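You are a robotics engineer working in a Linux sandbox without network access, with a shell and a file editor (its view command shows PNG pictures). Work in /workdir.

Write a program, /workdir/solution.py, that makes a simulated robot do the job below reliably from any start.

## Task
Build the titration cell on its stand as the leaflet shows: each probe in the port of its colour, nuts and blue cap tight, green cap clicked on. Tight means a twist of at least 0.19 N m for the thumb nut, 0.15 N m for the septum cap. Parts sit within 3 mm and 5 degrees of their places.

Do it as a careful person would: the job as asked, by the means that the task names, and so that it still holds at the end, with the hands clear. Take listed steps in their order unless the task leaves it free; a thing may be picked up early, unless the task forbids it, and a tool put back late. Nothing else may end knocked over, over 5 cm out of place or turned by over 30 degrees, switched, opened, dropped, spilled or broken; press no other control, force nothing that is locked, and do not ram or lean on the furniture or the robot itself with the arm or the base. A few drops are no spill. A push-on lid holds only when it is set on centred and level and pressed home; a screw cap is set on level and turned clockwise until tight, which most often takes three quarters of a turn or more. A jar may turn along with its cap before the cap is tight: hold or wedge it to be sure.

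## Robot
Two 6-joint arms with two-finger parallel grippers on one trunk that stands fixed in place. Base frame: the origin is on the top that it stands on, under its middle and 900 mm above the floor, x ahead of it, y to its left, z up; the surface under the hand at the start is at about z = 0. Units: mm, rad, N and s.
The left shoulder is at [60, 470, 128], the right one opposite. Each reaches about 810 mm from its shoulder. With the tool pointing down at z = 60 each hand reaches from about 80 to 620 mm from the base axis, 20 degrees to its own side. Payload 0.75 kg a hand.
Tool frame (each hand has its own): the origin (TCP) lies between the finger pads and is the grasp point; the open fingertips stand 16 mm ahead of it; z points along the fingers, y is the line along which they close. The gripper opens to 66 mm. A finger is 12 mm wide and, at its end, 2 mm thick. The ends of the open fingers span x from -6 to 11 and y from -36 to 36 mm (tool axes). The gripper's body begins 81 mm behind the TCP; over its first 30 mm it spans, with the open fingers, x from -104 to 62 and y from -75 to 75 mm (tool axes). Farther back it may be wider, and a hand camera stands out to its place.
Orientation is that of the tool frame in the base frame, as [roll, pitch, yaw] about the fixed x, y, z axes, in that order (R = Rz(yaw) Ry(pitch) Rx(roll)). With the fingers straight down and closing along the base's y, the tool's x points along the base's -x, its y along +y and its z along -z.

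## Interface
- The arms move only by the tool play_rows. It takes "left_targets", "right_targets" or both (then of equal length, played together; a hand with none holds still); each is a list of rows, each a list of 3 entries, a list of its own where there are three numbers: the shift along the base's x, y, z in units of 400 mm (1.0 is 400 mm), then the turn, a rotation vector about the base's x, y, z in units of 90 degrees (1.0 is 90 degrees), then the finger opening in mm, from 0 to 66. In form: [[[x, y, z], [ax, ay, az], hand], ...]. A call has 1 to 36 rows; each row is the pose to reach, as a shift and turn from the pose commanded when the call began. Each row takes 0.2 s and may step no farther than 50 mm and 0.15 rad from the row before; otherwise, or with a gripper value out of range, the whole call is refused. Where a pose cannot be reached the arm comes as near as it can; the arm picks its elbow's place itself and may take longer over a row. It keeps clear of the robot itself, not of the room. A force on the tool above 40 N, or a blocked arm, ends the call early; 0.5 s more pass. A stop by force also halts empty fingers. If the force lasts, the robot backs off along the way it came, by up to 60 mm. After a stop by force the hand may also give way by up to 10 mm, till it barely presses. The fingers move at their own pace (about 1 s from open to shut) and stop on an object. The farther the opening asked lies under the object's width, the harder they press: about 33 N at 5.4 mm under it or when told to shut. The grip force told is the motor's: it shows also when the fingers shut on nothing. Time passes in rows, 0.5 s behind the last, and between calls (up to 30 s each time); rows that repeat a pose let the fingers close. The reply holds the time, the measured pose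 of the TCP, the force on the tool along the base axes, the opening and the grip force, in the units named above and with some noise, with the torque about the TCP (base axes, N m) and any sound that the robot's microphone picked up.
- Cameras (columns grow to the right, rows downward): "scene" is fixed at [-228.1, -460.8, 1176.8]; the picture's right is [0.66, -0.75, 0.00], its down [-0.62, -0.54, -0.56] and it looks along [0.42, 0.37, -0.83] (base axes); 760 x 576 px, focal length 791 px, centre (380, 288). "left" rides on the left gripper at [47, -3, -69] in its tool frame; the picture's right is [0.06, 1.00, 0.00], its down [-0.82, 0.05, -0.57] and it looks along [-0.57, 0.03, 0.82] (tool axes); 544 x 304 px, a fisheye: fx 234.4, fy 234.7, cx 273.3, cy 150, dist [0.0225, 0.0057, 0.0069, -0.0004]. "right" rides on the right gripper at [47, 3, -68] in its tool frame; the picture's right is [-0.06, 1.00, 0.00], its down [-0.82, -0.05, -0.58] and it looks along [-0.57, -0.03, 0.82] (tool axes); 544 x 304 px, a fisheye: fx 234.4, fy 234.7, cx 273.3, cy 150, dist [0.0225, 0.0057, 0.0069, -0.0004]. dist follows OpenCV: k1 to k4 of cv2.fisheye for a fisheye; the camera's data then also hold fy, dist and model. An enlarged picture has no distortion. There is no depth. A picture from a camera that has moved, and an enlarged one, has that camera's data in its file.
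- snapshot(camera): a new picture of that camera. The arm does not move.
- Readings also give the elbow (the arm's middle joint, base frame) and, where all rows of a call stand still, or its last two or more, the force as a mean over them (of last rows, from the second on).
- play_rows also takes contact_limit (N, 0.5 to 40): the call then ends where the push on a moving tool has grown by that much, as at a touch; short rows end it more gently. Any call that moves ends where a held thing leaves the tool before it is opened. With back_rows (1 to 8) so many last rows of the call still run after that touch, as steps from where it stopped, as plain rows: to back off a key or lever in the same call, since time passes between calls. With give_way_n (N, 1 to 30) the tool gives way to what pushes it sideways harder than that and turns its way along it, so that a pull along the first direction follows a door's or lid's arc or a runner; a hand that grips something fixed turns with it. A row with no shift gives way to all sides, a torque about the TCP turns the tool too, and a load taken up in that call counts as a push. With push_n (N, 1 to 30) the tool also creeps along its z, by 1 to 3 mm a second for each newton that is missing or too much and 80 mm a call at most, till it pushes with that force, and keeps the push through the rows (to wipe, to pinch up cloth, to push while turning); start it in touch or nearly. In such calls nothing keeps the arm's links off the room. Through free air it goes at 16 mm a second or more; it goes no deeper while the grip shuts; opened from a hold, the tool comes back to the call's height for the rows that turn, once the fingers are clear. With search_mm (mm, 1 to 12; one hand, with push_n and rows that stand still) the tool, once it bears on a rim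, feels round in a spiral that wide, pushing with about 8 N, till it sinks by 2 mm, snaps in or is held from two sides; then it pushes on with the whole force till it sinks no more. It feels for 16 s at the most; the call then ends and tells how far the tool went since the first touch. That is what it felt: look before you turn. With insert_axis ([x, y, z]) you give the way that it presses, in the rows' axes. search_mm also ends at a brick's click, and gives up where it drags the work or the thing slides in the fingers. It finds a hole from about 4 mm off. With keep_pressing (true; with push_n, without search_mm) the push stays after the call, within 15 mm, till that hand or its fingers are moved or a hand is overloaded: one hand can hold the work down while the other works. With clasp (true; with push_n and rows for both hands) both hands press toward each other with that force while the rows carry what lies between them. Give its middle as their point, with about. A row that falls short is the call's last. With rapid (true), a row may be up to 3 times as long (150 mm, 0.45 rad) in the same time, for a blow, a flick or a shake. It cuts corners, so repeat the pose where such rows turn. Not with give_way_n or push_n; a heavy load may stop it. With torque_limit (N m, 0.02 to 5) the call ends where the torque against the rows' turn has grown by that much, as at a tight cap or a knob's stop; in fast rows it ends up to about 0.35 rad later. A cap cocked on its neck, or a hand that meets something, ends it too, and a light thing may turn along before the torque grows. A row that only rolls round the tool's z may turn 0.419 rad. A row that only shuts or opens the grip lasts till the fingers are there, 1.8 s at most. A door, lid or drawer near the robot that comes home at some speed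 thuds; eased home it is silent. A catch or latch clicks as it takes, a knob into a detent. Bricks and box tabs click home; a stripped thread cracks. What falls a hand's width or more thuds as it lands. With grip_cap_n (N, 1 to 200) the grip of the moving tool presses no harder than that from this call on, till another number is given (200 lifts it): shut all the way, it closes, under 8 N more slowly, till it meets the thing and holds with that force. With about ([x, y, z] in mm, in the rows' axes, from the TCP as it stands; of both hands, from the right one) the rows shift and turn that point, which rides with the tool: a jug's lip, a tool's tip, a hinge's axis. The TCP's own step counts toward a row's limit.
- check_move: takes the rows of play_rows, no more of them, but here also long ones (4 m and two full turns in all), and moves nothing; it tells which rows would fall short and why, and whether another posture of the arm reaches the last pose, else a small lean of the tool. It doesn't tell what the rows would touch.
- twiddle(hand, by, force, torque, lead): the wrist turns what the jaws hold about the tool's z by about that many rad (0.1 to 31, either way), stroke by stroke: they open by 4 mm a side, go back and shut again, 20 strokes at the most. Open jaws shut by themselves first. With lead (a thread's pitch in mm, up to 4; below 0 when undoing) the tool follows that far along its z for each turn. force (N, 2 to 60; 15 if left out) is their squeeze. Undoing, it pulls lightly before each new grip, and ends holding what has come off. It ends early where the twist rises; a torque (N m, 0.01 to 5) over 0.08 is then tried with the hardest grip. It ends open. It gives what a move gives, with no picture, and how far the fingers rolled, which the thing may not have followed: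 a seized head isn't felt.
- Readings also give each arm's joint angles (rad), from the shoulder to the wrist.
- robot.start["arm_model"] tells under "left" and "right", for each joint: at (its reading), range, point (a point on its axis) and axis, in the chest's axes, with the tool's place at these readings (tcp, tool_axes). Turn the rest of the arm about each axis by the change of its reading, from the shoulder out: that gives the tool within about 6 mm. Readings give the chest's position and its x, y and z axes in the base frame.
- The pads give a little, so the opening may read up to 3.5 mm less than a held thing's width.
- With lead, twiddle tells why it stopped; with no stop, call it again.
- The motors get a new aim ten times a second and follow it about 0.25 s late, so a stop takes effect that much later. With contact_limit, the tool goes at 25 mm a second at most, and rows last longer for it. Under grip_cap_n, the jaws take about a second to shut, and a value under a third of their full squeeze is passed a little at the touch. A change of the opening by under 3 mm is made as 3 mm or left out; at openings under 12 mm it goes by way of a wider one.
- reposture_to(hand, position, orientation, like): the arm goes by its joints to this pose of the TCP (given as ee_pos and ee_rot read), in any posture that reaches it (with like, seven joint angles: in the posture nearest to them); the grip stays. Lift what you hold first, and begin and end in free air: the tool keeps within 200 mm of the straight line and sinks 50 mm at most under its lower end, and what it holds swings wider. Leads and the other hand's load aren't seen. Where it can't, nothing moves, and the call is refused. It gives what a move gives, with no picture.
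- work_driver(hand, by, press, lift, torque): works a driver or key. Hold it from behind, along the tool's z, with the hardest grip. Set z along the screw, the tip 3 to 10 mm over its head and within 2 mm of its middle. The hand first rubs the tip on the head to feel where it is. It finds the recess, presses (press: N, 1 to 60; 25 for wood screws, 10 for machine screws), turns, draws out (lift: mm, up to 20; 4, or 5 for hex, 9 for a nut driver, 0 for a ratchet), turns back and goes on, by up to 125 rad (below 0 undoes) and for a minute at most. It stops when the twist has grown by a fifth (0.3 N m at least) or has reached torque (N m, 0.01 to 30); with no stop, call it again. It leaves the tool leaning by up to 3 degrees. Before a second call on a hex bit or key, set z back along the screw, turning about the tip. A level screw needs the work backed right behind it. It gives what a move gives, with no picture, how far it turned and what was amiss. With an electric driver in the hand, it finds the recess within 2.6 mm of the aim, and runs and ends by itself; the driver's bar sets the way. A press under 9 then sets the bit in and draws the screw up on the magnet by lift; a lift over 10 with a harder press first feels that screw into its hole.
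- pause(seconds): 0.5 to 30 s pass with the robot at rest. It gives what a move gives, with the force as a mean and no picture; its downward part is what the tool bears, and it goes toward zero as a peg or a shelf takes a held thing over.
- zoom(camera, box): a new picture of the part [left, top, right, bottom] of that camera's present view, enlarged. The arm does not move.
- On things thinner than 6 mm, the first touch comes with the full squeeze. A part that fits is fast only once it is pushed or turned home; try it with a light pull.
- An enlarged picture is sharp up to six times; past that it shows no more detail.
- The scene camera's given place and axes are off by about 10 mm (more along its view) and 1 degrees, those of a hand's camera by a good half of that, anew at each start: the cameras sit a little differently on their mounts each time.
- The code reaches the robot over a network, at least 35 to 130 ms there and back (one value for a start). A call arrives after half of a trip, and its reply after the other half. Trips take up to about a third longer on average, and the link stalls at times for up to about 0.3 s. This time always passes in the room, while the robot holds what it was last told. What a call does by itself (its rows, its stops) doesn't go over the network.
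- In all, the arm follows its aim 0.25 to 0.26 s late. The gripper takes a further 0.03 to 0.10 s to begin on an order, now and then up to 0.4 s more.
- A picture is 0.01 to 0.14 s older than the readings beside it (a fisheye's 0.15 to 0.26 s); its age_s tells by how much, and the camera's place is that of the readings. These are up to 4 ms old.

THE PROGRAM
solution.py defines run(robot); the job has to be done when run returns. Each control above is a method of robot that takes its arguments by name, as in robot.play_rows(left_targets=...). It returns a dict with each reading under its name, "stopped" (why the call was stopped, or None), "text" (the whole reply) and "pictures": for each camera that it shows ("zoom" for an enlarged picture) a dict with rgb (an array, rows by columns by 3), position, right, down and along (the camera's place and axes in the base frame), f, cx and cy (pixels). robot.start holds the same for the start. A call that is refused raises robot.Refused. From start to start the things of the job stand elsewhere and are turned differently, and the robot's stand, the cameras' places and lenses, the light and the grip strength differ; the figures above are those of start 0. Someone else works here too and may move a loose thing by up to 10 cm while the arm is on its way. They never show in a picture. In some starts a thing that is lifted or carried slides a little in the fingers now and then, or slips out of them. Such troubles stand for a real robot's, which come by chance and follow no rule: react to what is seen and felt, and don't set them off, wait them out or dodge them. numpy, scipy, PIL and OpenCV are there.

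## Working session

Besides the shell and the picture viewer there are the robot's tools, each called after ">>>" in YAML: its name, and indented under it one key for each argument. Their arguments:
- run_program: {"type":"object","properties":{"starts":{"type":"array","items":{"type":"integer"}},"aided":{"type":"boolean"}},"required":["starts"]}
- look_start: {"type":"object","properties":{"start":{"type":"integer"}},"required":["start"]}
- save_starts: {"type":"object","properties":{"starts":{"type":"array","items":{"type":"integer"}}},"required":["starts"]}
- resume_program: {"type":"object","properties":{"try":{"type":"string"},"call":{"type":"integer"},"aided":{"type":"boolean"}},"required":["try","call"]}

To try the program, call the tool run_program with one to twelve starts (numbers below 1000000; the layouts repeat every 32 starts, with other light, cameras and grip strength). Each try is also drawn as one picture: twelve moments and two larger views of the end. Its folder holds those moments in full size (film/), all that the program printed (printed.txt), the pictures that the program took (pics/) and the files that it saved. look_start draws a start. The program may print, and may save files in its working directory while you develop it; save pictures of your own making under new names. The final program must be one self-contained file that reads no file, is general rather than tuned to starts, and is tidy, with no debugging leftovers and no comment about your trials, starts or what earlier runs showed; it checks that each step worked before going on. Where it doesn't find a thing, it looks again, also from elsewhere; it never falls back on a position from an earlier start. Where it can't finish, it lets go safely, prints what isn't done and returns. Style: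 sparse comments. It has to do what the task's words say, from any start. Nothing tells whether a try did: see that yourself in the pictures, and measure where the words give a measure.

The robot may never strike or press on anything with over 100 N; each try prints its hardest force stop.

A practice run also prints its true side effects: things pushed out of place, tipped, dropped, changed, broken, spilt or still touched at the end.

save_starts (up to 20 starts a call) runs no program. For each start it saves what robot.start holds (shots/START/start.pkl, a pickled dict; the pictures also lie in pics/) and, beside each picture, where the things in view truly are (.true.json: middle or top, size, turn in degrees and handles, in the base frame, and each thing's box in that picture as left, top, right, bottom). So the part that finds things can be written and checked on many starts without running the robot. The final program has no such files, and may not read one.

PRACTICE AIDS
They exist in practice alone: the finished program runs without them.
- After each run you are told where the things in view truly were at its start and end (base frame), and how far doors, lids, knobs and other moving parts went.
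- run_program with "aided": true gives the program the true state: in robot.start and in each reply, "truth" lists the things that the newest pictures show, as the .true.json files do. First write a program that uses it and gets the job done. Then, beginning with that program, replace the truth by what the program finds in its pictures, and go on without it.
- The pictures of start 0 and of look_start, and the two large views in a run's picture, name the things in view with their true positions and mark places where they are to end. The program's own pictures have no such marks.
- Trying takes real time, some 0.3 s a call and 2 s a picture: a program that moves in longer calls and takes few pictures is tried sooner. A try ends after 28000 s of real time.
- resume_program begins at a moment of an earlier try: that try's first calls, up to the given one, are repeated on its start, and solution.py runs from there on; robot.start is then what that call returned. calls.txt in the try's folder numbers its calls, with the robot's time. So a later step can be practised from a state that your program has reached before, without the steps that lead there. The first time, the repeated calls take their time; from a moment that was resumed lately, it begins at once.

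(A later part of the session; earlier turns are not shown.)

>>> run_program:
  starts: [1,8,9]
  aided: true

```text
start 1: the program ran to its end; ended at 143 s after 78 calls; force stops 0; side effects: none; picture: runs/010_start1/film.png
truly, at the start (base frame, mm): cell stirrer stand middle [271.0, 177.0, 77.0], turned -88.0 degrees; centring ring middle [402.0, 342.0, 8.0], turned -102.0 degrees; glass titration cell middle [119.0, 302.0, 41.0], turned 87.0 degrees; stirring cross middle [525.0, -226.0, 6.0], turned 74.0 degrees; seal ring middle [214.0, 567.0, 6.0], turned 103.0 degrees; cell head middle [388.0, 509.0, 16.0], turned 91.0 degrees; rubber septum middle [528.0, 129.0, 7.0], turned 14.0 degrees; drying tube middle [410.0, -65.0, 101.0], turned -89.0 degrees; platinum electrode middle [412.0, -165.0, 67.0], turned -89.0 degrees; dosing tip middle [411.0, -115.0, 63.0], turned -89.0 degrees; drain tube middle [410.0, -15.0, 63.0], turned -89.0 degrees; thumb nut middle [425.0, 230.0, 9.0], turned 57.0 degrees; thumb nut middle [82.0, -9.0, 9.0], turned 109.0 degrees; thumb nut middle [423.0, -302.0, 9.0], turned -2.0 degrees; septum cap middle [212.0, -143.0, 13.0], turned 132.0 degrees; vent cap middle [266.0, -134.0, 14.0], turned 8.0 degrees
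truly, at the end (base frame, mm): cell stirrer stand middle [271.0, 177.0, 77.0], turned -88.0 degrees; centring ring middle [402.0, 342.0, 8.0], turned -102.0 degrees; glass titration cell middle [119.0, 302.0, 41.0], turned 87.0 degrees; stirring cross middle [525.0, -226.0, 6.0], turned 74.0 degrees; seal ring middle [214.0, 567.0, 6.0], turned 103.0 degrees; cell head middle [388.0, 509.0, 16.0], turned 91.0 degrees; rubber septum middle [528.0, 129.0, 7.0], turned 14.0 degrees; drying tube middle [410.0, -65.0, 101.0], turned -89.0 degrees; platinum electrode middle [412.0, -165.0, 67.0], turned -89.0 degrees; dosing tip middle [411.0, -115.0, 63.0], turned -89.0 degrees; drain tube middle [410.0, -15.0, 63.0], turned -89.0 degrees; thumb nut middle [425.0, 230.0, 9.0], turned 57.0 degrees; thumb nut middle [82.0, -9.0, 9.0], turned 109.0 degrees; thumb nut middle [423.0, -302.0, 9.0], turned -2.0 degrees; septum cap middle [212.0, -143.0, 13.0], turned 132.0 degrees; vent cap middle [266.0, -134.0, 14.0], turned 8.0 degrees

start 8: the program ran to its end; ended at 150 s after 78 calls; force stops 0; side effects: none; picture: runs/010_start8/film.png
truly, at the start (base frame, mm): cell stirrer stand middle [180.0, 132.0, 77.0], turned 87.0 degrees; centring ring middle [466.0, 238.0, 8.0], turned -153.0 degrees; glass titration cell middle [275.0, 350.0, 41.0], turned -100.0 degrees; stirring cross middle [355.0, 181.0, 6.0], turned -124.0 degrees; seal ring middle [219.0, 502.0, 6.0], turned 140.0 degrees; cell head middle [444.0, 431.0, 16.0], turned -50.0 degrees; rubber septum middle [281.0, 256.0, 7.0], turned -135.0 degrees; drying tube middle [420.0, -70.0, 101.0], turned -90.0 degrees; platinum electrode middle [420.0, -170.0, 67.0], turned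 -90.0 degrees; dosing tip middle [420.0, -120.0, 63.0], turned -90.0 degrees; drain tube middle [420.0, -20.0, 63.0], turned -90.0 degrees; thumb nut middle [284.0, -9.0, 13.0], turned -112.0 degrees; thumb nut middle [184.0, -71.0, 9.0], turned -78.0 degrees; thumb nut middle [251.0, -263.0, 9.0], turned -109.0 degrees; septum cap middle [499.0, 60.0, 11.0], turned -3.0 degrees; vent cap middle [540.0, -72.0, 10.0], turned 133.0 degrees
truly, at the end (base frame, mm): cell stirrer stand middle [180.0, 132.0, 77.0], turned 87.0 degrees; centring ring middle [466.0, 238.0, 8.0], turned -153.0 degrees; glass titration cell middle [275.0, 350.0, 41.0], turned -100.0 degrees; stirring cross middle [355.0, 181.0, 6.0], turned -124.0 degrees; seal ring middle [219.0, 502.0, 6.0], turned 140.0 degrees; cell head middle [444.0, 431.0, 16.0], turned -50.0 degrees; rubber septum middle [281.0, 256.0, 7.0], turned -135.0 degrees; drying tube middle [420.0, -70.0, 101.0], turned -90.0 degrees; platinum electrode middle [420.0, -170.0, 67.0], turned -90.0 degrees; dosing tip middle [420.0, -120.0, 63.0], turned -90.0 degrees; drain tube middle [420.0, -20.0, 63.0], turned -90.0 degrees; thumb nut middle [284.0, -9.0, 13.0], turned -112.0 degrees; thumb nut middle [184.0, -71.0, 9.0], turned -78.0 degrees; thumb nut middle [251.0, -263.0, 9.0], turned -109.0 degrees; septum cap middle [499.0, 60.0, 11.0], turned -3.0 degrees; vent cap middle [540.0, -72.0, 10.0], turned 133.0 degrees

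start 9: the program ran to its end; ended at 145 s after 78 calls; force stops 0; side effects: none; picture: runs/010_start9/film.png
truly, at the start (base frame, mm): cell stirrer stand middle [333.0, 141.0, 77.0], turned -89.0 degrees; centring ring middle [486.0, 177.0, 8.0], turned -5.0 degrees; glass titration cell middle [245.0, 340.0, 41.0], turned -67.0 degrees; stirring cross middle [274.0, -185.0, 10.0], turned 5.0 degrees; seal ring middle [213.0, 528.0, 6.0], turned 110.0 degrees; cell head middle [461.0, 489.0, 16.0], turned -41.0 degrees; rubber septum middle [175.0, -80.0, 7.0], turned -116.0 degrees; drying tube middle [420.0, -70.0, 101.0], turned -90.0 degrees; platinum electrode middle [420.0, -170.0, 67.0], turned -90.0 degrees; dosing tip middle [420.0, -120.0, 63.0], turned -90.0 degrees; drain tube middle [420.0, -20.0, 63.0], turned -90.0 degrees; thumb nut middle [345.0, -17.0, 13.0], turned -36.0 degrees; thumb nut middle [143.0, -130.0, 9.0], turned -173.0 degrees; thumb nut middle [382.0, -139.0, 13.0], turned 113.0 degrees; septum cap middle [510.0, 77.0, 11.0], turned 87.0 degrees; vent cap middle [549.0, -123.0, 10.0], turned -123.0 degrees
truly, at the end (base frame, mm): cell stirrer stand middle [333.0, 141.0, 77.0], turned -89.0 degrees; centring ring middle [486.0, 177.0, 8.0], turned -5.0 degrees; glass titration cell middle [245.0, 340.0, 41.0], turned -67.0 degrees; stirring cross middle [274.0, -185.0, 10.0], turned 5.0 degrees; seal ring middle [213.0, 528.0, 6.0], turned 110.0 degrees; cell head middle [461.0, 489.0, 16.0], turned -41.0 degrees; rubber septum middle [175.0, -80.0, 7.0], turned -116.0 degrees; drying tube middle [420.0, -70.0, 101.0], turned -90.0 degrees; platinum electrode middle [420.0, -170.0, 67.0],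 turned -90.0 degrees; dosing tip middle [420.0, -120.0, 63.0], turned -90.0 degrees; drain tube middle [420.0, -20.0, 63.0], turned -90.0 degrees; thumb nut middle [345.0, -17.0, 13.0], turned -36.0 degrees; thumb nut middle [143.0, -130.0, 9.0], turned -173.0 degrees; thumb nut middle [382.0, -139.0, 13.0], turned 113.0 degrees; septum cap middle [510.0, 77.0, 11.0], turned 87.0 degrees; vent cap middle [549.0, -123.0, 10.0], turned -123.0 degrees
```

```bash
cd /workdir/dev; python a5.py 010
```

```text
via xy [0.91 1.33 2.36] z [-2.5  -1.2  -0.8   0.64  1.3 ]
hover xy [1.08 1.77 2.97] z [-1.8  -0.31  0.85  2.84  3.7 ]
h18_3.0 xy [0.68 1.75 2.69] z [0.65 2.29 3.6 ] tilt [0.16 0.44] joint90 [ 3.7  3.  11.3  4.2  7.2  6.4]
h8_0.7 xy [0.71 1.32 1.65] z [0.5 1.2 1.8] tilt [0.17 0.43] joint90 [2.1 4.6 8.4 6.7 5.7 7.1]
h3_0.3 xy [0.45 0.88 1.18] z [0.6  1.72 3.9 ] tilt [0.15 0.35] joint90 [ 1.8  3.5 11.8  7.3  9.   7.5]
h3_0.7 xy [0.5  0.98 1.54] z [0.95 1.77 2.6 ] tilt [0.21 0.44] joint90 [2.4 2.7 6.9 3.9 7.5 6. ]
h3_0.0 xy [0.59 1.16 1.54] z [0.7  2.06 2.8 ] tilt [0.15 0.36] joint90 [1.4 2.6 8.3 5.7 5.8 6.7]
h-5_0.0 xy [0.37 0.78 1.09] z [0.3  1.44 2.5 ] tilt [0.15 0.39] joint90 [1.8 2.8 6.4 5.3 7.9 6.3]
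(300, 190, 0) [0.48 0.82 1.25] [0.3  0.84 1.  ] [0. 0. 0. 0. 0. 0.]
(380, 200, 45) [0.44 0.61 0.99] [0.4 0.6 0.6] [0. 0. 0. 0. 0. 0.]
(400, 240, 0) [0.35 0.98 1.03] [0.3 1.1 1.9] [0. 0. 0. 0. 0. 0.]
(450, 190, 0) [0.4  0.83 0.9 ] [0.5  1.42 1.5 ] [0. 0. 0. 0. 0. 0.]
(480, 200, 0) [0.3  1.   1.09] [0.3 0.9 1.3] [0. 0. 0. 0. 0. 0.]
(520, 190, 0) [0.6  1.19 1.24] [0.6  2.34 2.5 ] [0. 0. 0. 0. 0. 0.]
(620, 200, 35) [0.69 1.33 1.33] [0.7  1.32 1.8 ] [0. 0. 0. 0. 0. 0.]
(690, 200, 55) [0.54 1.38 1.65] [0.9  2.22 3.9 ] [0. 0. 0. 0. 0. 0.]
```

```bash
cd /workdir; ls; wc -l src/* dev/*.py; cat src/00_geom.py src/10_shapes.py
```

```text
dev
mont.py
pics
runs
shots
solution.py
src
start0
tmp
    97 src/00_geom.py
   151 src/10_shapes.py
    76 src/15_parts.py
   160 src/20_vision.py
   124 src/25_robot.py
    89 src/30_belief.py
   264 src/35_world.py
   100 src/40_arm.py
    13 dev/a5.py
    16 dev/a6.py
    36 dev/base0.py
     4 dev/build.py
    79 dev/c1.py
     7 dev/c2.py
    56 dev/c3.py
    24 dev/cl.py
    26 dev/coll.py
    34 dev/d1.py
     8 dev/d2.py
    44 dev/d3.py
    58 dev/d4.py
     7 dev/d4pose.py
    53 dev/dims.py
    24 dev/e1.py
    34 dev/e2.py
    28 dev/e3.py
    26 dev/e4.py
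    23 dev/e5.py
    11 dev/k1.py
    62 dev/lib.py
    22 dev/m0.py
    24 dev/m1.py
     8 dev/m2.py
    16 dev/m3.py
     2 dev/sub.py
    17 dev/t1.py
    31 dev/t10.py
    29 dev/t2.py
    32 dev/t3.py
    14 dev/t4.py
    11 dev/t5.py
    23 dev/t6.py
    12 dev/t7.py
    19 dev/t8.py
    17 dev/t9.py
    20 dev/v1.py
    21 dev/v2.py
    89 dev/vis0.py
  2141 total
"""Builds the titration cell. Units: mm, rad, N. A twist is (rotation, shift)."""
from functools import cache, cached_property
from itertools import islice, product, takewhile

import cv2
import numpy as np
from scipy.spatial import ConvexHull
from scipy.spatial.transform import Rotation

cv2.setNumThreads(1)
DEG = np.pi / 180
EX, EY, EZ = np.eye(3)
norm = np.linalg.norm


class Trouble(Exception):
    """A step did not work."""


# ---------------------------------------------------------------- geometry

def unit(v):
    return v / np.maximum(norm(v, axis=-1, keepdims=True), 1e-12)


def dot(a, b):
    return (a * b).sum(-1)


def cross(a, b):
    return a[..., [1, 2, 0]] * b[..., [2, 0, 1]] - a[..., [2, 0, 1]] * b[..., [1, 2, 0]]


def wrap(angle):
    return (angle + np.pi) % (2 * np.pi) - np.pi


def polar(radius, angle, z=0.0):
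    return np.array([radius * np.cos(angle), radius * np.sin(angle), z])


def pose(shift=(0, 0, 0), turn=None):
    T = np.eye(4)
    T[:3, 3] = shift
    if turn is not None:
        T[:3, :3] = cv2.Rodrigues(np.asarray(turn, float))[0]
    return T


def rot(turn):
    return pose(turn=turn)


def exp(twist):
    return pose(twist[3:], twist[:3])


def log(T):
    return np.concatenate([Rotation.from_matrix(T[:3, :3]).as_rotvec(), T[:3, 3]])


def inv(T):
    out = np.eye(4)
    out[:3, :3] = T[:3, :3].T
    out[:3, 3] = -T[:3, 3] @ T[:3, :3]
    return out


def carry(T, points):
    return np.asarray(points) @ T[:3, :3].T + T[:3, 3]


def adjoint(T):
    x, y, z = T[:3, 3]
    out = np.zeros((6, 6))
    out[:3, :3] = out[3:, 3:] = T[:3, :3]
    out[3:, :3] = np.array([[0, -z, y], [z, 0, -x], [-y, x, 0]]) @ T[:3, :3]
    return out


def angle_between(a, b):
    return np.arccos(np.clip(unit(a) @ unit(b), -1, 1))


def swing(a, b):
    """The shortest turn that takes direction a to direction b."""
    return unit(cross(a, b)) * angle_between(a, b)


def yaw_of(T):
    return np.arctan2(T[1, 0], T[0, 0])


def thin(count, most):
    return np.linspace(0, count - 1, min(count, most)).round().astype(int)


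# ---------------------------------------------------------------- shapes

def tint(r, g, b, enough):
    """Colour step from outside to inside of an edge, scaled so that 1 is a clear edge."""
    return np.array([r, g, b]) / enough


RED, ORANGE = tint(1, -.5, -.5, .09), tint(1, -.2, -.8, .09)
YELLOW, GREEN = tint(.55, .45, -1, .09), tint(-.8, 1, -.2, .06)
BLUE, BEIGE = tint(-.7, -.3, 1, .07), tint(.55, .45, -1, .016)
BLACK, GREY = tint(-1, -1, -1, .27), tint(-1, -1, -1, .15)
STEEL, SLATE = tint(-1, -.9, -.5, .1), tint(-1, -.8, .6, .06)
WHITE, GLASS = tint(1, 1, 1, .07), tint(-1, .85, 0, .02)


def circle(radius, z, at=(0, 0), n=48):
    a = np.arange(n) * 2 * np.pi / n
    return np.c_[at[0] + radius * np.cos(a), at[1] + radius * np.sin(a), np.full(n, float(z))]


def rim(radius, z, colour, at=(0, 0), out=(1, 0), faces=((0, 1), (0, -1))):
    """Edge samples of a circle, by default a painted one. Directions are (outward, upward)."""
    n = int(np.clip(radius * 3, 16, 96))
    radial = circle(1, 0, n=n)
    out, n1, n2 = (unit(radial * r + EZ * up) for r, up in (out, *faces))
    return np.stack([circle(radius, z, at, n), cross(EZ, radial) * 8 * radius / n, out, n1, n2,
                     np.tile(colour, (n, 1))], 1)


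class Solid:
    """A convex body, perhaps with a bore. Each edge sample holds its point, its stretch of
    the edge, the outward direction, the normals of its two faces and its colour step."""

    def __init__(self, corners, colour=None, rough=None, bore=0, lip=(0, 0), at=(0, 0), clear=False):
        self.corners = np.array(corners if rough is None else rough, float)
        self.colour, self.bore, self.at, self.clear = colour, bore, np.array(at), clear
        self.hull = ConvexHull(self.corners)
        self.planes = np.unique(self.hull.equations.round(5), axis=0)
        self.low, self.high = self.corners.min(0), self.corners.max(0)
        self.middle = (self.low + self.high) / 2
        self.radius = norm(self.corners - self.middle, axis=1).max()
        self.edges = np.zeros((0, 6, 3))
        if colour is not None:
            self.edges = np.concatenate([self.sample_edges(ConvexHull(corners)), *self.lips(lip)])

    def sample_edges(self, hull):
        face = np.repeat(np.arange(len(hull.simplices)), 3)
        side = np.tile(np.arange(3), len(hull.simplices))
        other = hull.neighbors[face, side]
        n1, n2 = hull.equations[face, :3], hull.equations[other, :3]
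        a, b = (hull.points[hull.simplices[face, (side + k) % 3]] for k in (1, 2))
        rows = np.flatnonzero((face < other) & (dot(n1, n2) < 1 - 1e-6))
        count = np.ceil(norm(b - a, axis=1)[rows] / np.clip(self.radius / 16, 1.2, 12))
        share = np.concatenate([(np.arange(c) + .5) / c for c in count])[:, None]
        i = np.repeat(rows, count.astype(int))
        stretch = (b - a)[i] / np.repeat(count, count.astype(int))[:, None]
        return np.stack([a[i] + share * (b - a)[i], stretch, unit(n1 + n2)[i],
                         n1[i], n2[i], np.tile(self.colour, (len(i), 1))], 1)

    def lips(self, bevels):
        """The edges of the bore's bevels at its lower and upper end."""
        return [rim(self.bore + wider, z, self.colour, self.at, np.add(*faces), faces)
                for end, up, bevel in zip((self.low[2], self.high[2]), (-1, 1), bevels) if self.bore
                for wider, z, *faces in ((0, end - up * bevel, (-1, 0), (-1, up)),
                                         (bevel, end, (-1, up), (0, up)))]

    def hides(self, points, eye, grow, behind=False):
        """Which lines from the points to the eye pass through the body."""
        ray = eye - points
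        depth = points @ self.planes[:, :3].T + self.planes[:, 3] - grow
        rate = ray @ self.planes[:, :3].T
        t = -depth / np.where(abs(rate) < 1e-9, 1e-9, rate)
        enter = np.maximum(np.where(rate < 0, t, -9).max(1), np.where(behind, -9, 0))
        leave = np.minimum(np.where(rate >= 0, t, 9).min(1), 1)
        hit = enter < leave
        if self.bore:
            ends = [norm(points[:, :2] + ray[:, :2] * t[:, None] - self.at, axis=1)
                    for t in (enter, leave)]
            hit &= np.maximum(*ends) > self.bore - grow + (grow < 0) * .6
        return hit

    def distance(self, points):
        """How far the points lie outside the body (at least), below zero inside it."""
        out = (points @ self.planes[:, :3].T + self.planes[:, 3]).max(1)
        return np.maximum(out, self.bore - norm(points[:, :2] - self.at, axis=1)) if self.bore else out

    def surface(self):
        step = np.clip(self.radius / 14, 4, 14)
        out = []
        for a, b, c in self.corners[self.hull.simplices]:
            n = int(max(norm(a - b), norm(b - c), norm(c - a)) / step * 1.5) + 1
            i, j = np.nonzero(np.add.outer(np.arange(n + 1), np.arange(n + 1)) <= n)
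            out.append(a + np.outer(i / n, b - a) + np.outer(j / n, c - a))
        out = np.vstack([self.corners, *out])
        if self.bore:
            out = out[norm(out[:, :2] - self.at, axis=1) > self.bore]
        return out[np.unique((out / step).round(), axis=0, return_index=True)[1]]


def lathe(profile, colour=None, at=(0, 0), **more):
    fine, rough = (np.vstack([circle(r, z, at, n) for r, z in profile])
                   for n in (48, 24 if profile[0][0] > 20 else 12))
    return Solid(fine, colour, rough, at=at, **more)


def drum(radius, z0, z1, bevel, colour=None, **more):
    return lathe([(radius - bevel, z0), (radius, z0 + bevel), (radius, z1 - bevel),
                  (radius - bevel, z1)], colour, **more)


def block(xs, ys, zs, colour=None, bevel=0.0, place=np.eye(4)):
    corners = np.array(list(product(xs, ys, zs)), float)
    inward = np.sign(corners.mean(0) - corners) * bevel
    return Solid(carry(place, np.vstack([corners + inward * (1 - e) for e in np.eye(3)])), colour)


class Shape:
    """Solids and painted edges. turn is the angle after which it looks alike (0: round)."""

    def __init__(self, solids, marks=(), turn=0.0, trim=None):
        self.solids, self.turn = solids, turn
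        self.edges = np.concatenate([s.edges for s in solids] + list(marks))
        if trim:
            self.edges = self.edges[trim(self.edges[:, 0])]
        self.corners = np.vstack([s.corners for s in solids])
        self.middle = (self.corners.min(0) + self.corners.max(0)) / 2
        self.radius = norm(self.corners - self.middle, axis=1).max()
        self.height = self.corners[:, 2].max()

    @cached_property
    def points(self):
        return np.vstack([s.surface() for s in self.solids])

    def distance(self, points):
        return np.min([solid.distance(points) for solid in self.solids], axis=0)

    def outline(self, eye, most):
        """Visible edge points, the normals of their planes of sight, their colour steps."""
        point, along, out, n1, n2, colour = self.edges.transpose(1, 0, 2)
        sight = unit(eye - point)
        keep = np.flatnonzero(dot(n1, sight) * dot(n2, sight) < 0)
        length = np.cumsum(norm(cross(along[keep], sight[keep]), axis=1))
        keep = keep[np.unique(np.searchsorted(length, np.linspace(0, length[-1:].sum(), most)[1:-1]))] \
            if len(keep) else keep
        for solid in self.solids:
            alike = (colour[keep] == solid.colour).all(1) & (dot(n1[keep], n2[keep]) > -.99)
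            keep = keep[~solid.hides(point[keep], eye, -.35, alike)]
        normal = unit(cross(along[keep], sight[keep]))
        return point[keep], normal * np.sign(dot(normal, out[keep]))[:, None], colour[keep]
```

```bash
cd /workdir; cat src/15_parts.py src/20_vision.py
```

```text
# ---------------------------------------------------------------- the parts

DECK, ROD_TOP, PLATE = 36.0, 153.0, 14.4
RODS = [polar(66, a * DEG)[:2] for a in (90, 210, 330)]
PORTS = {name: polar(30, a * DEG)[:2] for name, a in
         (("electrode", 45), ("drying tube", 135), ("dosing tip", 225), ("drain tube", 315))}
SLOTS = {"drain tube": (-75, 80, 8), "drying tube": (-25, 80, 61),
         "dosing tip": (25, 80, 8), "electrode": (75, 80, 8)}


def stand_shape():
    solids = [block((-80, 80), (-85, 85), (0, DECK), BEIGE, 3.8),
              lathe([(46.2, DECK), (46.2, DECK + 6)], SLATE, bore=39.2, lip=(0, 2))]
    solids += [lathe([(3, DECK), (3, ROD_TOP - 2), (1.8, ROD_TOP)], STEEL, at) for at in RODS]
    return Shape(solids, turn=2 * np.pi)


def head_shape():
    plan = np.array([carry(rot(a * DEG * EZ), [x, y, 0])[:2] for a in (0, 120, 240)
                     for x, y in ((3.2, 77.6), (-3.2, 77.6), (8.6, 74.4), (-8.6, 74.4), (0, -53))])
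    plate = Solid([(x, y, z) for x, y in plan for z in (0, PLATE)], GREY)
    marks = []
    for at, colour, inner in zip(PORTS.values(), (BLUE, GREEN, YELLOW, RED), (7.5, 8.5, 6, 6)):
        marks += [rim(inner + 4, PLATE, colour, at), rim(inner, PLATE, colour, at, (-1, 0))]
    return Shape([plate, drum(10.5, PLATE - 1, 32, .8)], marks, 2 * np.pi)


def rack_shape():
    legs = [block((x - 3.8, x + 3.8), (60.3, 99.7), (3, 60), GREY) for x in (-101, 101)]
    return Shape([block((-125, 125), (-110, 110), (0, 3), GREY),
                  block((-104.8, 104.8), (60.3, 99.7), (59, 74.5), GREY, 1), *legs], turn=2 * np.pi)


def glass_shape(colour):
    return Shape([lathe([(29.2, 19), (47.2, 40), (47.2, 81.3)], colour, clear=True),
                  lathe([(29.2, 0), (29.2, 19)], colour, clear=True)])


def cross_shape():
    turns = np.eye(4), rot(EZ * np.pi / 2)
    return Shape([block((-18.3, 18.3), (-4.3, 4.3), (9.5, 11.5), WHITE, .9, T) for T in turns]
                 + [block((-19, 19), (-5, 5), (0, 9), None, 1, T) for T in turns], turn=np.pi / 2)


def tube_probe(colour):
    return Shape([lathe([(7.05, 66), (7.05, 108.5), (5.55, 110)], colour), drum(2, 0, 66, .5)])


def drying_tube_shape():
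    solids = [lathe([(12.1, 16.2), (12.1, 26.7)], GREEN), lathe([(12.1, 26.7), (12.1, 67)], ORANGE),
              drum(12, 66.8, 71, .1), drum(8.7, 71, 80, .5, clear=True), drum(6.5, 0, 16, .5, clear=True)]
    return Shape(solids, [rim(12.1, z, colour, out=(0, 1), faces=((1, 0), (-1, 0)))
                          for z, colour in ((26.7, GREEN), (66.9, ORANGE))])


SHAPES = {
    "stand": stand_shape(),
    "rack": rack_shape(),
    "head": head_shape(),
    "seal ring": Shape([drum(50, 7, 12, .6, ORANGE, bore=39), drum(42.6, 0, 7, .6, ORANGE, bore=39)]),
    "centring ring": Shape([drum(38.8, 0, 16, 1, BLACK, bore=30.65, lip=(1.45, 1.45))]),
    "glass": glass_shape(GLASS),
    "blue cap": Shape([drum(15.65, 0, 21.2, 1, BLUE)], [rim(5.4, 21.2, BLACK)]),
    "green cap": Shape([lathe([(12, 0), (12.4, .5), (12.4, 13.3), (10.6, 15.1)], GREEN),
                        drum(3, 15, 19, .8, GREEN)]),
    "septum": Shape([drum(9.7, 6.1, 14, .7, RED), drum(6.1, 0, 6.1, 1.1, RED)]),
    "nut": Shape([drum(13.2, 6, 17, .85, BLACK), drum(7, 0, 6, .3)], [rim(3.3, 17, BLACK)]),
    "cross": cross_shape(),
    "drain tube": tube_probe(RED),
    "dosing tip": tube_probe(YELLOW),
    "electrode": Shape([lathe([(8, 66), (8, 107), (6.9, 108.1)], BLUE), drum(4.8, 108, 118, .8),
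                        drum(5, 0, 66, .5, clear=True)]),
    "drying tube": drying_tube_shape(),
}


# ---------------------------------------------------------------- pictures

def balance_of(rgb):
    """Gains that turn the table, the most common bright surface, grey."""
    pixels = cv2.blur(rgb, (5, 5))[::4, ::4].reshape(-1, 3).astype(float) + 1
    level = pixels.mean(1)
    pixels = pixels[(level > np.percentile(level, 55)) & (pixels.max(1) < 252)]
    return 1 / np.median(pixels / pixels.mean(1, keepdims=True), axis=0)


class Picture:
    def __init__(self, data, balance):
        axes = np.array([data["right"], data["down"], data["along"]]).T
        self.stated = pose(data["position"], Rotation.from_matrix(axes).as_rotvec())
        self.f = data["f"]
        self.centre = np.array([data["cx"], data["cy"]]) - .5
        self.size = np.array(data["rgb"].shape[1::-1])
        image = data["rgb"].astype(np.float32) * balance.astype(np.float32)
        self.levels = [cv2.GaussianBlur(image, (0, 0), .6)]
        for _ in range(4):
            self.levels.append(cv2.pyrDown(self.levels[-1]))

    def pixel(self, points):
        return points[..., :2] / np.maximum(points[..., 2:], 1) * self.f + self.centre

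    def inside(self, uv, border=3):
        return ((uv > border) & (uv < self.size - border)).all(-1)

    def sample(self, uv, level=0):
        grid = (uv.reshape(len(uv), -1, 2) / 2 ** level).astype(np.float32, copy=False)
        out = cv2.remap(self.levels[level], grid, None, cv2.INTER_LINEAR,
                        borderMode=cv2.BORDER_REPLICATE)
        return out.reshape(*uv.shape[:-1], 3)

    def project(self, T, points, normals):
        """Pixels, outward picture normals and pixels per mm of edge points."""
        points, normals = carry(T, points), (normals @ T[:3, :3].T)[:, :2]
        length = np.maximum(norm(normals, axis=1), 1e-6)
        return self.pixel(points), normals / length[:, None], self.f / np.maximum(points[:, 2], 1) / length

    def support(self, uv, normals, colours, gap):
        """How clearly (-1 to 1) each edge shows at each of its places uv[edge, place]."""
        level = int(np.clip(np.log2(gap), 0, 4))
        across = (normals[:, None] * gap).astype(np.float32)
        inner, outer = self.sample(uv - across, level), self.sample(uv + across, level)
        step = ((inner - outer) @ colours[:, :, None].astype(np.float32))[..., 0]
        return np.clip(step / (2 * (inner[..., 1] + outer[..., 1]) + 40), -1, 1)

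    def find_edges(self, uv, normals, colours, reach):
        """Offsets along the normals to the best edges, and their strengths."""
        offsets = np.arange(-reach - 2, reach + 2.1, .5)
        line = uv[:, None] + normals[:, None] * offsets[:, None]
        along = normals[:, None, ::-1] * (1, -1)
        profile = sum(self.sample(line + along * k) for k in (-1.2, 0, 1.2)) / 3
        step = ((profile[:, :-4] - profile[:, 4:]) @ colours[:, :, None])[..., 0]
        step /= 2 * profile.mean((1, 2))[:, None] + 20
        left, middle, right = step[:, :-2], step[:, 1:-1], step[:, 2:]
        offsets = offsets[3:-3]
        strength = np.where((middle >= left) & (middle > right), middle, 0).clip(0)
        best = np.arange(len(uv)), (np.sqrt(strength) * np.exp(-.7 * (offsets / reach) ** 2)).argmax(1)
        bend = np.minimum(left - 2 * middle + right, -1e-9)[best]
        return offsets[best[1]] + np.clip(.25 * (left - right)[best] / bend, -.5, .5), strength[best]


def in_view(picture, T, points, blockers):
    """Which points of a thing at T (camera frame) show in the picture."""
    points = carry(T, points)
    seen = picture.inside(picture.pixel(points)) & (points[:, 2] > 15)
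    length = dot(points, points)

    def passes(body, place, grow):
        middle = carry(place, body.middle)
        miss = points * np.clip(points @ middle / length, 0, 1)[:, None] - middle
        return seen & (dot(miss, miss) < (body.radius + grow) ** 2)

    for shape, place, grow in blockers:
        if seen.any() and passes(shape, place, grow).any():
            back = inv(place)
            for solid in shape.solids:
                near = passes(solid, place, grow)
                if near.any() and not solid.clear:
                    seen[near] = ~solid.hides(carry(back, points[near]), back[:3, 3], grow)
    return seen


class Match:
    """Fit of a shape to a picture, from a guess T (camera frame) with covariance spread."""

    def __init__(self, picture, shape, T, spread, blockers):
        self.picture, self.shape, self.guess, self.blockers = picture, shape, T, blockers
        self.spread = spread + np.diag([1e-10] * 3 + [1e-6] * 3)
        self.prior = np.linalg.inv(self.spread)
        self.twist, self.info = np.zeros(6), np.zeros((6, 6))
        self.score = self.shown = self.count = self.surprise = 0
        if not self.gather():
            return
        reach = self.shift()
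        for k in range(6):
            if k in (0, 3) and not self.gather():
                return
            self.refine(max(1.5, reach * .62 ** k))
        self.surprise = self.twist @ self.prior @ self.twist

    @property
    def T(self):
        return self.guess @ exp(self.twist)

    def gather(self):
        edges = self.shape.outline(inv(self.T)[:3, 3], 260)
        seen = in_view(self.picture, self.T, edges[0], self.blockers)
        self.points, self.normals, self.colours = (e[seen] for e in edges)
        self.count, self.shown = seen.sum(), seen.sum() / max(len(seen), 1)
        return self.count >= 12

    def lay_out(self):
        uv, normals, scale = self.picture.project(self.T, self.points, self.normals)
        return uv, normals, scale, np.c_[cross(self.points, self.normals), self.normals] * scale[:, None]

    def shift(self):
        """Slides the outline over the picture; returns how far its edges may still be off."""
        uv, normals, _, J = self.lay_out()
        slide = np.linalg.solve(normals.T @ normals + np.eye(2) * .01, normals.T @ J)
        rest = J - normals @ slide
        reach = np.clip(2.5 * np.sqrt(dot(rest @ self.spread, rest).mean()), 2.5, 9)
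        cover = slide @ self.spread @ slide.T + np.eye(2) * .5
        span = np.minimum(3.5 * np.sqrt(np.diag(cover)), 110)
        if span.max() < 5:
            return max(reach, span.max())
        gap = np.clip(span.max() / 14, 1.3, min(4, np.ptp(uv, axis=0).max() / 7 + 1.3))
        steps = [np.arange(-(s // gap), s // gap + 1) * gap for s in span]
        grid = np.stack(np.meshgrid(*steps), -1).reshape(-1, 2)
        i = thin(len(uv), 70)
        score = self.picture.support(uv[i, None] + grid, normals[i], self.colours[i], gap).mean(0)
        weight = np.linalg.inv(cover)
        best = grid[(score - .008 * dot(grid @ weight, grid)).argmax()]
        self.twist = self.spread @ slide.T @ weight @ best
        return max(reach, 1.5 * gap)

    def refine(self, reach):
        uv, normals, scale, J = self.lay_out()
        offset, strength = self.picture.find_edges(uv, normals, self.colours, reach)
        noise = np.hypot(max(.25, reach / 6), .1 * scale)
        trust = np.clip(strength, 0, 1) * (strength > .3) / noise ** 2 * min(1, 24 / len(uv))
        # A seventh unknown takes up that edges show a little outside or inside their places.
        J = np.c_[J, np.hypot(.2, .08 * scale)]
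        prior = np.eye(7)
        prior[:6, :6] = self.prior
        step = np.zeros(7)
        for k in range(5):
            miss = offset - J @ step
            weight = trust / (1 + (miss / np.maximum(2 * noise, reach / (k + 1))) ** 2) ** 2
            H = J.T @ (J * weight[:, None])
            step = np.linalg.solve(H + prior, J.T @ (weight * offset) - prior[:, :6] @ self.twist)
        self.twist = self.twist + step[:6]
        self.info = H[:6, :6] - np.outer(H[6, :6], H[6, :6]) / (H[6, 6] + 1)
        self.miss = (offset - J @ step) / scale
        self.fits = np.clip(strength / .7, 0, 1) * (abs(offset - J @ step) < np.maximum(.8, .4 * scale))
        self.score = self.fits.mean()
```

```bash
cd /workdir; cat src/25_robot.py src/30_belief.py src/40_arm.py
```

```text
# ---------------------------------------------------------------- the robot's build

SIDES = {"left": 1, "right": -1}
SIGNS = {"left": np.array([-1, 1, 1, -1, 1, -1]), "right": np.ones(6)}
AXES = np.array([EZ, EY, EY, EZ, EY, EZ])
LINKS = np.array([(0, 0, 0), (0, 0, 0), (59.55, 0, 300), (0, 0, 200), (0, 0, 100), (0, 0, 199.8)])
LOWEST = np.array([-2.9, -1.7, .5, -1.7, -1.6, -2.95])
HIGHEST = np.array([2.9, 1.19, 3.0, 1.7, 2.1, 2.95])
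DOWN = np.diag([-1.0, 1, -1, 1])
TIP = 16.0


def shoulder(side):
    return np.array([60.0, 470.0 * SIDES[side], 128.0])


def chain(side, q):
    frames, T = [], pose(shoulder(side))
    for link, axis, angle in zip(LINKS, AXES, q):
        T = T @ pose(link, axis * angle)
        frames.append(T)
    return np.array(frames)


def joint_twists(frames, about=np.zeros(3)):
    axes = (frames[:, :3, :3] @ AXES[:, :, None])[..., 0]
    return np.vstack([axes.T, cross(axes, about - frames[:, :3, 3]).T])


def gravity_load(frames):
    """The torque (N m) that the arm's own weight puts on each joint."""
    load = np.zeros(6)
    for link, at, newtons in ((1, (20, 0, 200), 8), (2, (0, 0, 150), 6), (5, (-8, 0, -130), 9)):
        load[:link + 1] -= joint_twists(frames, carry(frames[link], at))[5, :link + 1] * newtons / 1000
    return load


def solve_joints(side, T):
    """Joint angles with the elbow up and the forearm rolled least, or None out of reach."""
    x, y, z = carry(T, [0, 0, -LINKS[5, 2]]) - shoulder(side)
    upper, fore, crook = norm(LINKS[2]), 300.0, np.arctan2(LINKS[2, 0], LINKS[2, 2])
    bend = (x * x + y * y + z * z - upper ** 2 - fore ** 2) / (2 * upper * fore)
    if abs(bend) >= 1:
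        return None
    bend, waist = np.arccos(bend), np.arctan2(y, x)
    lean = np.arctan2(np.hypot(x, y), z) - np.arctan2(fore * np.sin(bend), upper + fore * np.cos(bend))
    R = (rot(EZ * waist) @ rot(EY * (lean + bend)))[:3, :3].T @ T[:3, :3]
    way = 1 if R[0, 2] >= 0 else -1
    twist = np.arctan2(way * R[1, 2], way * R[0, 2])
    pitch = way * np.arccos(np.clip(R[2, 2], -1, 1))
    roll = yaw_of((rot(EZ * twist) @ rot(EY * pitch))[:3, :3].T @ R)
    return np.array([waist, lean - crook, bend + crook, twist, pitch, roll])


def pose_miss(T, goal):
    """Turn and shift from T to goal, in the base's axes."""
    return np.concatenate([log(goal @ inv(T))[:3], goal[:3, 3] - T[:3, 3]])


def follow(side, q, goal, grip=np.eye(4), any_yaw=False):
    """Joint angles near q that bring grip, a pose in the tool frame, to goal."""
    scale = np.array([200, 200, 0 if any_yaw else 200, 1, 1, 1])
    for _ in range(3):
        frames = chain(side, q)
        T = frames[-1] @ grip
        miss = pose_miss(T, goal)
        if any_yaw:
            miss[:3] = swing(T[:3, 2], goal[:3, 2])
        J = joint_twists(frames, T[:3, 3]) * scale[:, None]
        q = q + np.linalg.solve(J.T @ J + np.eye(6) * 9, J.T @ (miss * scale))
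    return q


def within_range(q):
    return q is not None and (q > LOWEST).all() and (q < HIGHEST).all()


def joint_travel(a, b):
    """About how far (mm) any part of the arm goes between two postures."""
    turn = b - a
    return norm(turn * (550, 450, 330, 200, 150, 110))


def posture(side, radius, bearing, z, tilt=0.0, roll=0.0):
    """Joint angles for a tool that leans outward from the shoulder by tilt."""
    place = shoulder(side) * (1, 1, 0) + polar(radius, bearing, z)
    return solve_joints(side, pose(place, EZ * bearing) @ rot(-EY * tilt) @ DOWN @ rot(EZ * roll))


def finger(width, side, back=-30):
    """A finger from its tip back to z = back."""
    tip = np.array([(x, y, TIP) for x in (-1.5, 8.6) for y in (-.12, 1.08)])
    root = np.array([(x, y, -30) for x in (-18.2, 18.4) for y in (4.6, 19.8)])
    corners = np.vstack([tip, tip + (root - tip) * (TIP - back) / (TIP + 30)])
    return (corners + EY * width / 2) * (1, side, 1)


def fingertips(width):
    return Shape([Solid(finger(width, side), BLACK) for side in (1, -1)], trim=lambda p: p[:, 2] > -22)


@cache
def finger_shapes(width):
    roots = [block((-28, 25), side * (width / 2 + np.array([6, 30])), (-82, -50)) for side in (1, -1)]
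    return Shape([Solid(finger(width, side, -52)) for side in (1, -1)] + roots)


def strut(a, b, radius):
    a, b = np.array(a, float), np.array(b, float)
    ends = np.vstack([circle(radius, z, n=8) for z in (0, norm(b - a))])
    return Solid(carry(pose(a, swing(EZ, b - a)), ends))


HAND = Shape([block((-29, 23), (-75, 75), (-104, -81)), block((-32, 36), (-40, 40), (-205, -100)),
              block((-104, -30), (-25, 25), (-152, -98)), block((22, 64), (-16, 16), (-112, -66))])
FOREARM = Shape([block((-28, 28), (-48, 48), (-30, 70)), block((-25, 25), (-34, 34), (70, 315))])
UPPER_ARM = Shape([block((-30, 30), (-55, 55), (-25, 60)), block((-20, 20), (-25, 25), (60, 270)),
                   block((-20, 85), (-42, 42), (270, 325))])
FOOT = Shape([lathe([(112, 0), (112, 22), (72, 45), (66, 125)], at=(8, 0)),
              block((-205, -60), (-48, 48), (0, 45))])
MAST = Shape([drum(48, 0, 75, 1, at=(8, 0)), strut((8, 0, 60), (-153, 5, 568), 26),
              strut((-153, 5, 568), (-105, 10, 690), 45), block((-160, -40), (-85, 95), (650, 740))])


# ---------------------------------------------------------------- what is believed

def spread(tilt=0.0, yaw=0.0, side=0.0, up=0.0):
    return np.array([tilt * DEG, tilt * DEG, yaw * DEG, side, side, up])


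class Belief:
    """One Kalman filter over the errors of the arms, the cameras and the places of all things."""
    SIZE = 200

    def __init__(self):
        self.P = np.zeros((self.SIZE, self.SIZE))
        self.members, self.used = [], 0

    def enrol(self, member, size):
        member.index = slice(self.used, self.used + size)
        self.used += size
        self.members.append(member)

    def relate(self, frame, thing):
        """The thing's pose in the frame, and how its error (own axes) hangs on the state."""
        T = thing.T
        J = adjoint(inv(T)) @ (thing.jacobian() - frame.jacobian())
        return inv(frame.T) @ T, J

    def correct(self, J, info, pull):
        """Takes in a measure of J x, in information form."""
        PJ = self.P @ J.T
        mix = np.linalg.inv(np.eye(len(J)) + info @ J @ PJ)
        change = PJ @ mix @ pull
        self.P -= PJ @ mix @ info @ PJ.T
        # Large corrections leave errors of second order behind.
        self.P = (self.P + self.P.T) / 2 + np.diag((.04 * change) ** 2)
        for member in self.members:
            member.nudge(change[member.index])

    def blend(self, index, rows, sigma=0.0):
        """Replaces the errors at index by rows @ state plus fresh noise."""
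        self.P[index] = rows @ self.P
        self.P[:, index] = self.P @ rows.T
        self.P[index, index] += np.diag(np.ones(len(rows)) * sigma ** 2)


class Ground:
    T = np.eye(4)

    def jacobian(self):
        return np.zeros((6, Belief.SIZE))


GROUND = Ground()


class Frame:
    """An uncertain pose relative to a parent."""

    def __init__(self, belief, parent=GROUND, local=np.eye(4), sigma=0.0):
        self.belief = belief
        belief.enrol(self, 6)
        self.reset(parent, local, sigma)

    @property
    def T(self):
        return self.parent.T @ self.local

    def jacobian(self):
        J = self.parent.jacobian()
        J[:, self.index] += adjoint(self.T)
        return J

    def nudge(self, change):
        self.local = self.local @ exp(change)

    def loosen(self, sigma, keep=1.0):
        self.belief.blend(self.index, np.eye(Belief.SIZE)[self.index] * keep, sigma)

    def reset(self, parent, local, sigma):
        self.parent, self.local = parent, local
        self.loosen(sigma, 0.0)

    def attach(self, parent):
        self.local, J = self.belief.relate(parent, self)
        self.belief.blend(self.index, J)
        self.parent = parent

    def rides_on(self, frame):
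        return self.parent is frame or isinstance(self.parent, Frame) and self.parent.rides_on(frame)


# ---------------------------------------------------------------- moving an arm

class Stopped(Trouble):
    """The robot ended a move early."""


def along(start, miss, share):
    return pose(start[:3, 3] + miss[3:] * share, miss[:3] * share) @ rot(log(start)[:3])


class Arm:
    """Moves a limb. Its joints are soft and stick, so each is led by its slack in the way it goes."""
    SLACK = np.array([2.2, 3, 7, 1.7, 3.2, 1.6]) / 1000
    SLACK_PER_LOAD = np.array([0, 1.35, 0, 0, 0, 0]) / 1000
    SAG = np.array([0, -2.8, -2, 0, -5, 0]) / 1000
    STIFFNESS = np.array([43, 300, 250, 10, 40, 10])

    def __init__(self, robot, limb):
        self.robot, self.limb, self.side = robot, limb, limb.side
        self.opening, self.held = 66.0, None
        self.take(robot.start)
        self.rebase()

    def take(self, reply):
        side = self.side
        turn = Rotation.from_euler("xyz", reply[side + "_ee_rot"]).as_rotvec()
        q = np.array(reply[side + "_joint angles"])[[0, 1, 3, 4, 5, 6]] * SIGNS[side]
        self.limb.read(follow(side, q, pose(reply[side + "_ee_pos"], turn)))
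        self.limb.age()
        self.limb.width, self.reply = reply[side + "_width"], reply

    def lead(self, q, way=0.0):
        load = gravity_load(chain(self.side, q))
        return q + self.SAG * load + way * (self.SLACK + self.SLACK_PER_LOAD * abs(load))

    def rebase(self):
        """Guesses the commanded pose, from which rows count; the next moves correct the guess."""
        self.aim, self.doubt = chain(self.side, self.lead(self.limb.q))[-1], 20.0

    def play(self, aims):
        """Commands joint angles, one set per row, or more rows where the steps are too long."""
        poses = [self.aim]
        for T in (chain(self.side, q)[-1] for q in aims):
            start, miss = poses[-1], pose_miss(poses[-1], T)
            count = int(max(norm(miss[:3]) / .125, norm(miss[3:]) / 48)) + 1
            poses += [along(start, miss, (k + 1) / count) for k in range(count)]
        while len(poses) > 1:
            steps = (pose_miss(self.aim, T) for T in poses[1:37])
            rows = [[(step[3:] / 400).tolist(), (step[:3] / (np.pi / 2)).tolist(), float(self.opening)]
                    for step in takewhile(lambda step: norm(step[:3]) < 1.8, steps)]
            poses = poses[len(rows):]
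            self.aim = poses[0]
            self.take(self.robot.play_rows(**{self.side + "_targets": rows}))
            if self.reply["stopped"]:
                self.rebase()
                raise Stopped(self.reply["stopped"])

    def move(self, path, push=0.0, touch=False):
        """Goes through true joint angles, one set per row, and then presses down with push newtons."""
        start = anchor = self.limb.q
        aims, zone = [], .0012
        for q in map(self.limb.as_read, path):
            anchor = np.clip(anchor, q - zone, q + zone)
            aims.append(self.lead(q, (q - anchor) / zone))
        if push:
            frames = chain(self.side, q)
            strain = -push / 1000 * joint_twists(frames, frames[-1, :3, 3])[5] / self.STIFFNESS
            aims += [aims[-1] + strain * share for share in np.linspace(0, 1, int(push / 4) + 2)[1:]]
        self.play(aims + aims[-1:] * (3 if abs(q - start)[3] > .02 else 1))
        if not (push or touch):
            self.doubt += .06 + min(joint_travel(start, q) / 400, 1)
            gain = self.doubt / (self.doubt + 1)
            late = np.where(abs(q - anchor) > .9 * zone, q - self.limb.q, 0).clip(-.08, .08)
            miss = pose_miss(chain(self.side, q)[-1], chain(self.side, q - late)[-1])
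            self.aim, self.doubt = along(self.aim, miss, gain), gain

    def go(self, *waypoints):
        """Moves by the joints, easing off at each waypoint."""
        path = [self.limb.angles]
        for q in waypoints:
            shares = np.linspace(0, np.pi, int(joint_travel(path[-1], q) / 32) + 3)[1:]
            path += list(path[-1] + np.outer((1 - np.cos(shares)) / 2, q - path[-1]))
        self.move(path[1:])

    def steer(self, grip, *goals, any_yaw=True, step=10.0, **more):
        """Brings grip, a pose in the tool frame, to each goal in a straight line."""
        grip, path = self.limb.tool.local @ grip, [self.limb.angles]
        for goal in goals:
            start = chain(self.side, path[-1])[-1] @ grip
            miss = pose_miss(start, goal)
            if any_yaw:
                miss[:3] = swing(start[:3, 2], goal[:3, 2])
            count = int(max(norm(miss[3:]) / step, norm(miss[:3]) / .05)) + 2
            for share in np.sin(np.arange(1, count + 1) / count * np.pi / 2):
                path.append(follow(self.side, path[-1], along(start, miss, share), grip, any_yaw))
        self.move(path[1:], **more)

    def set_opening(self, opening):
        self.opening = opening
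        self.play([self.lead(self.limb.q)] * 2)
```

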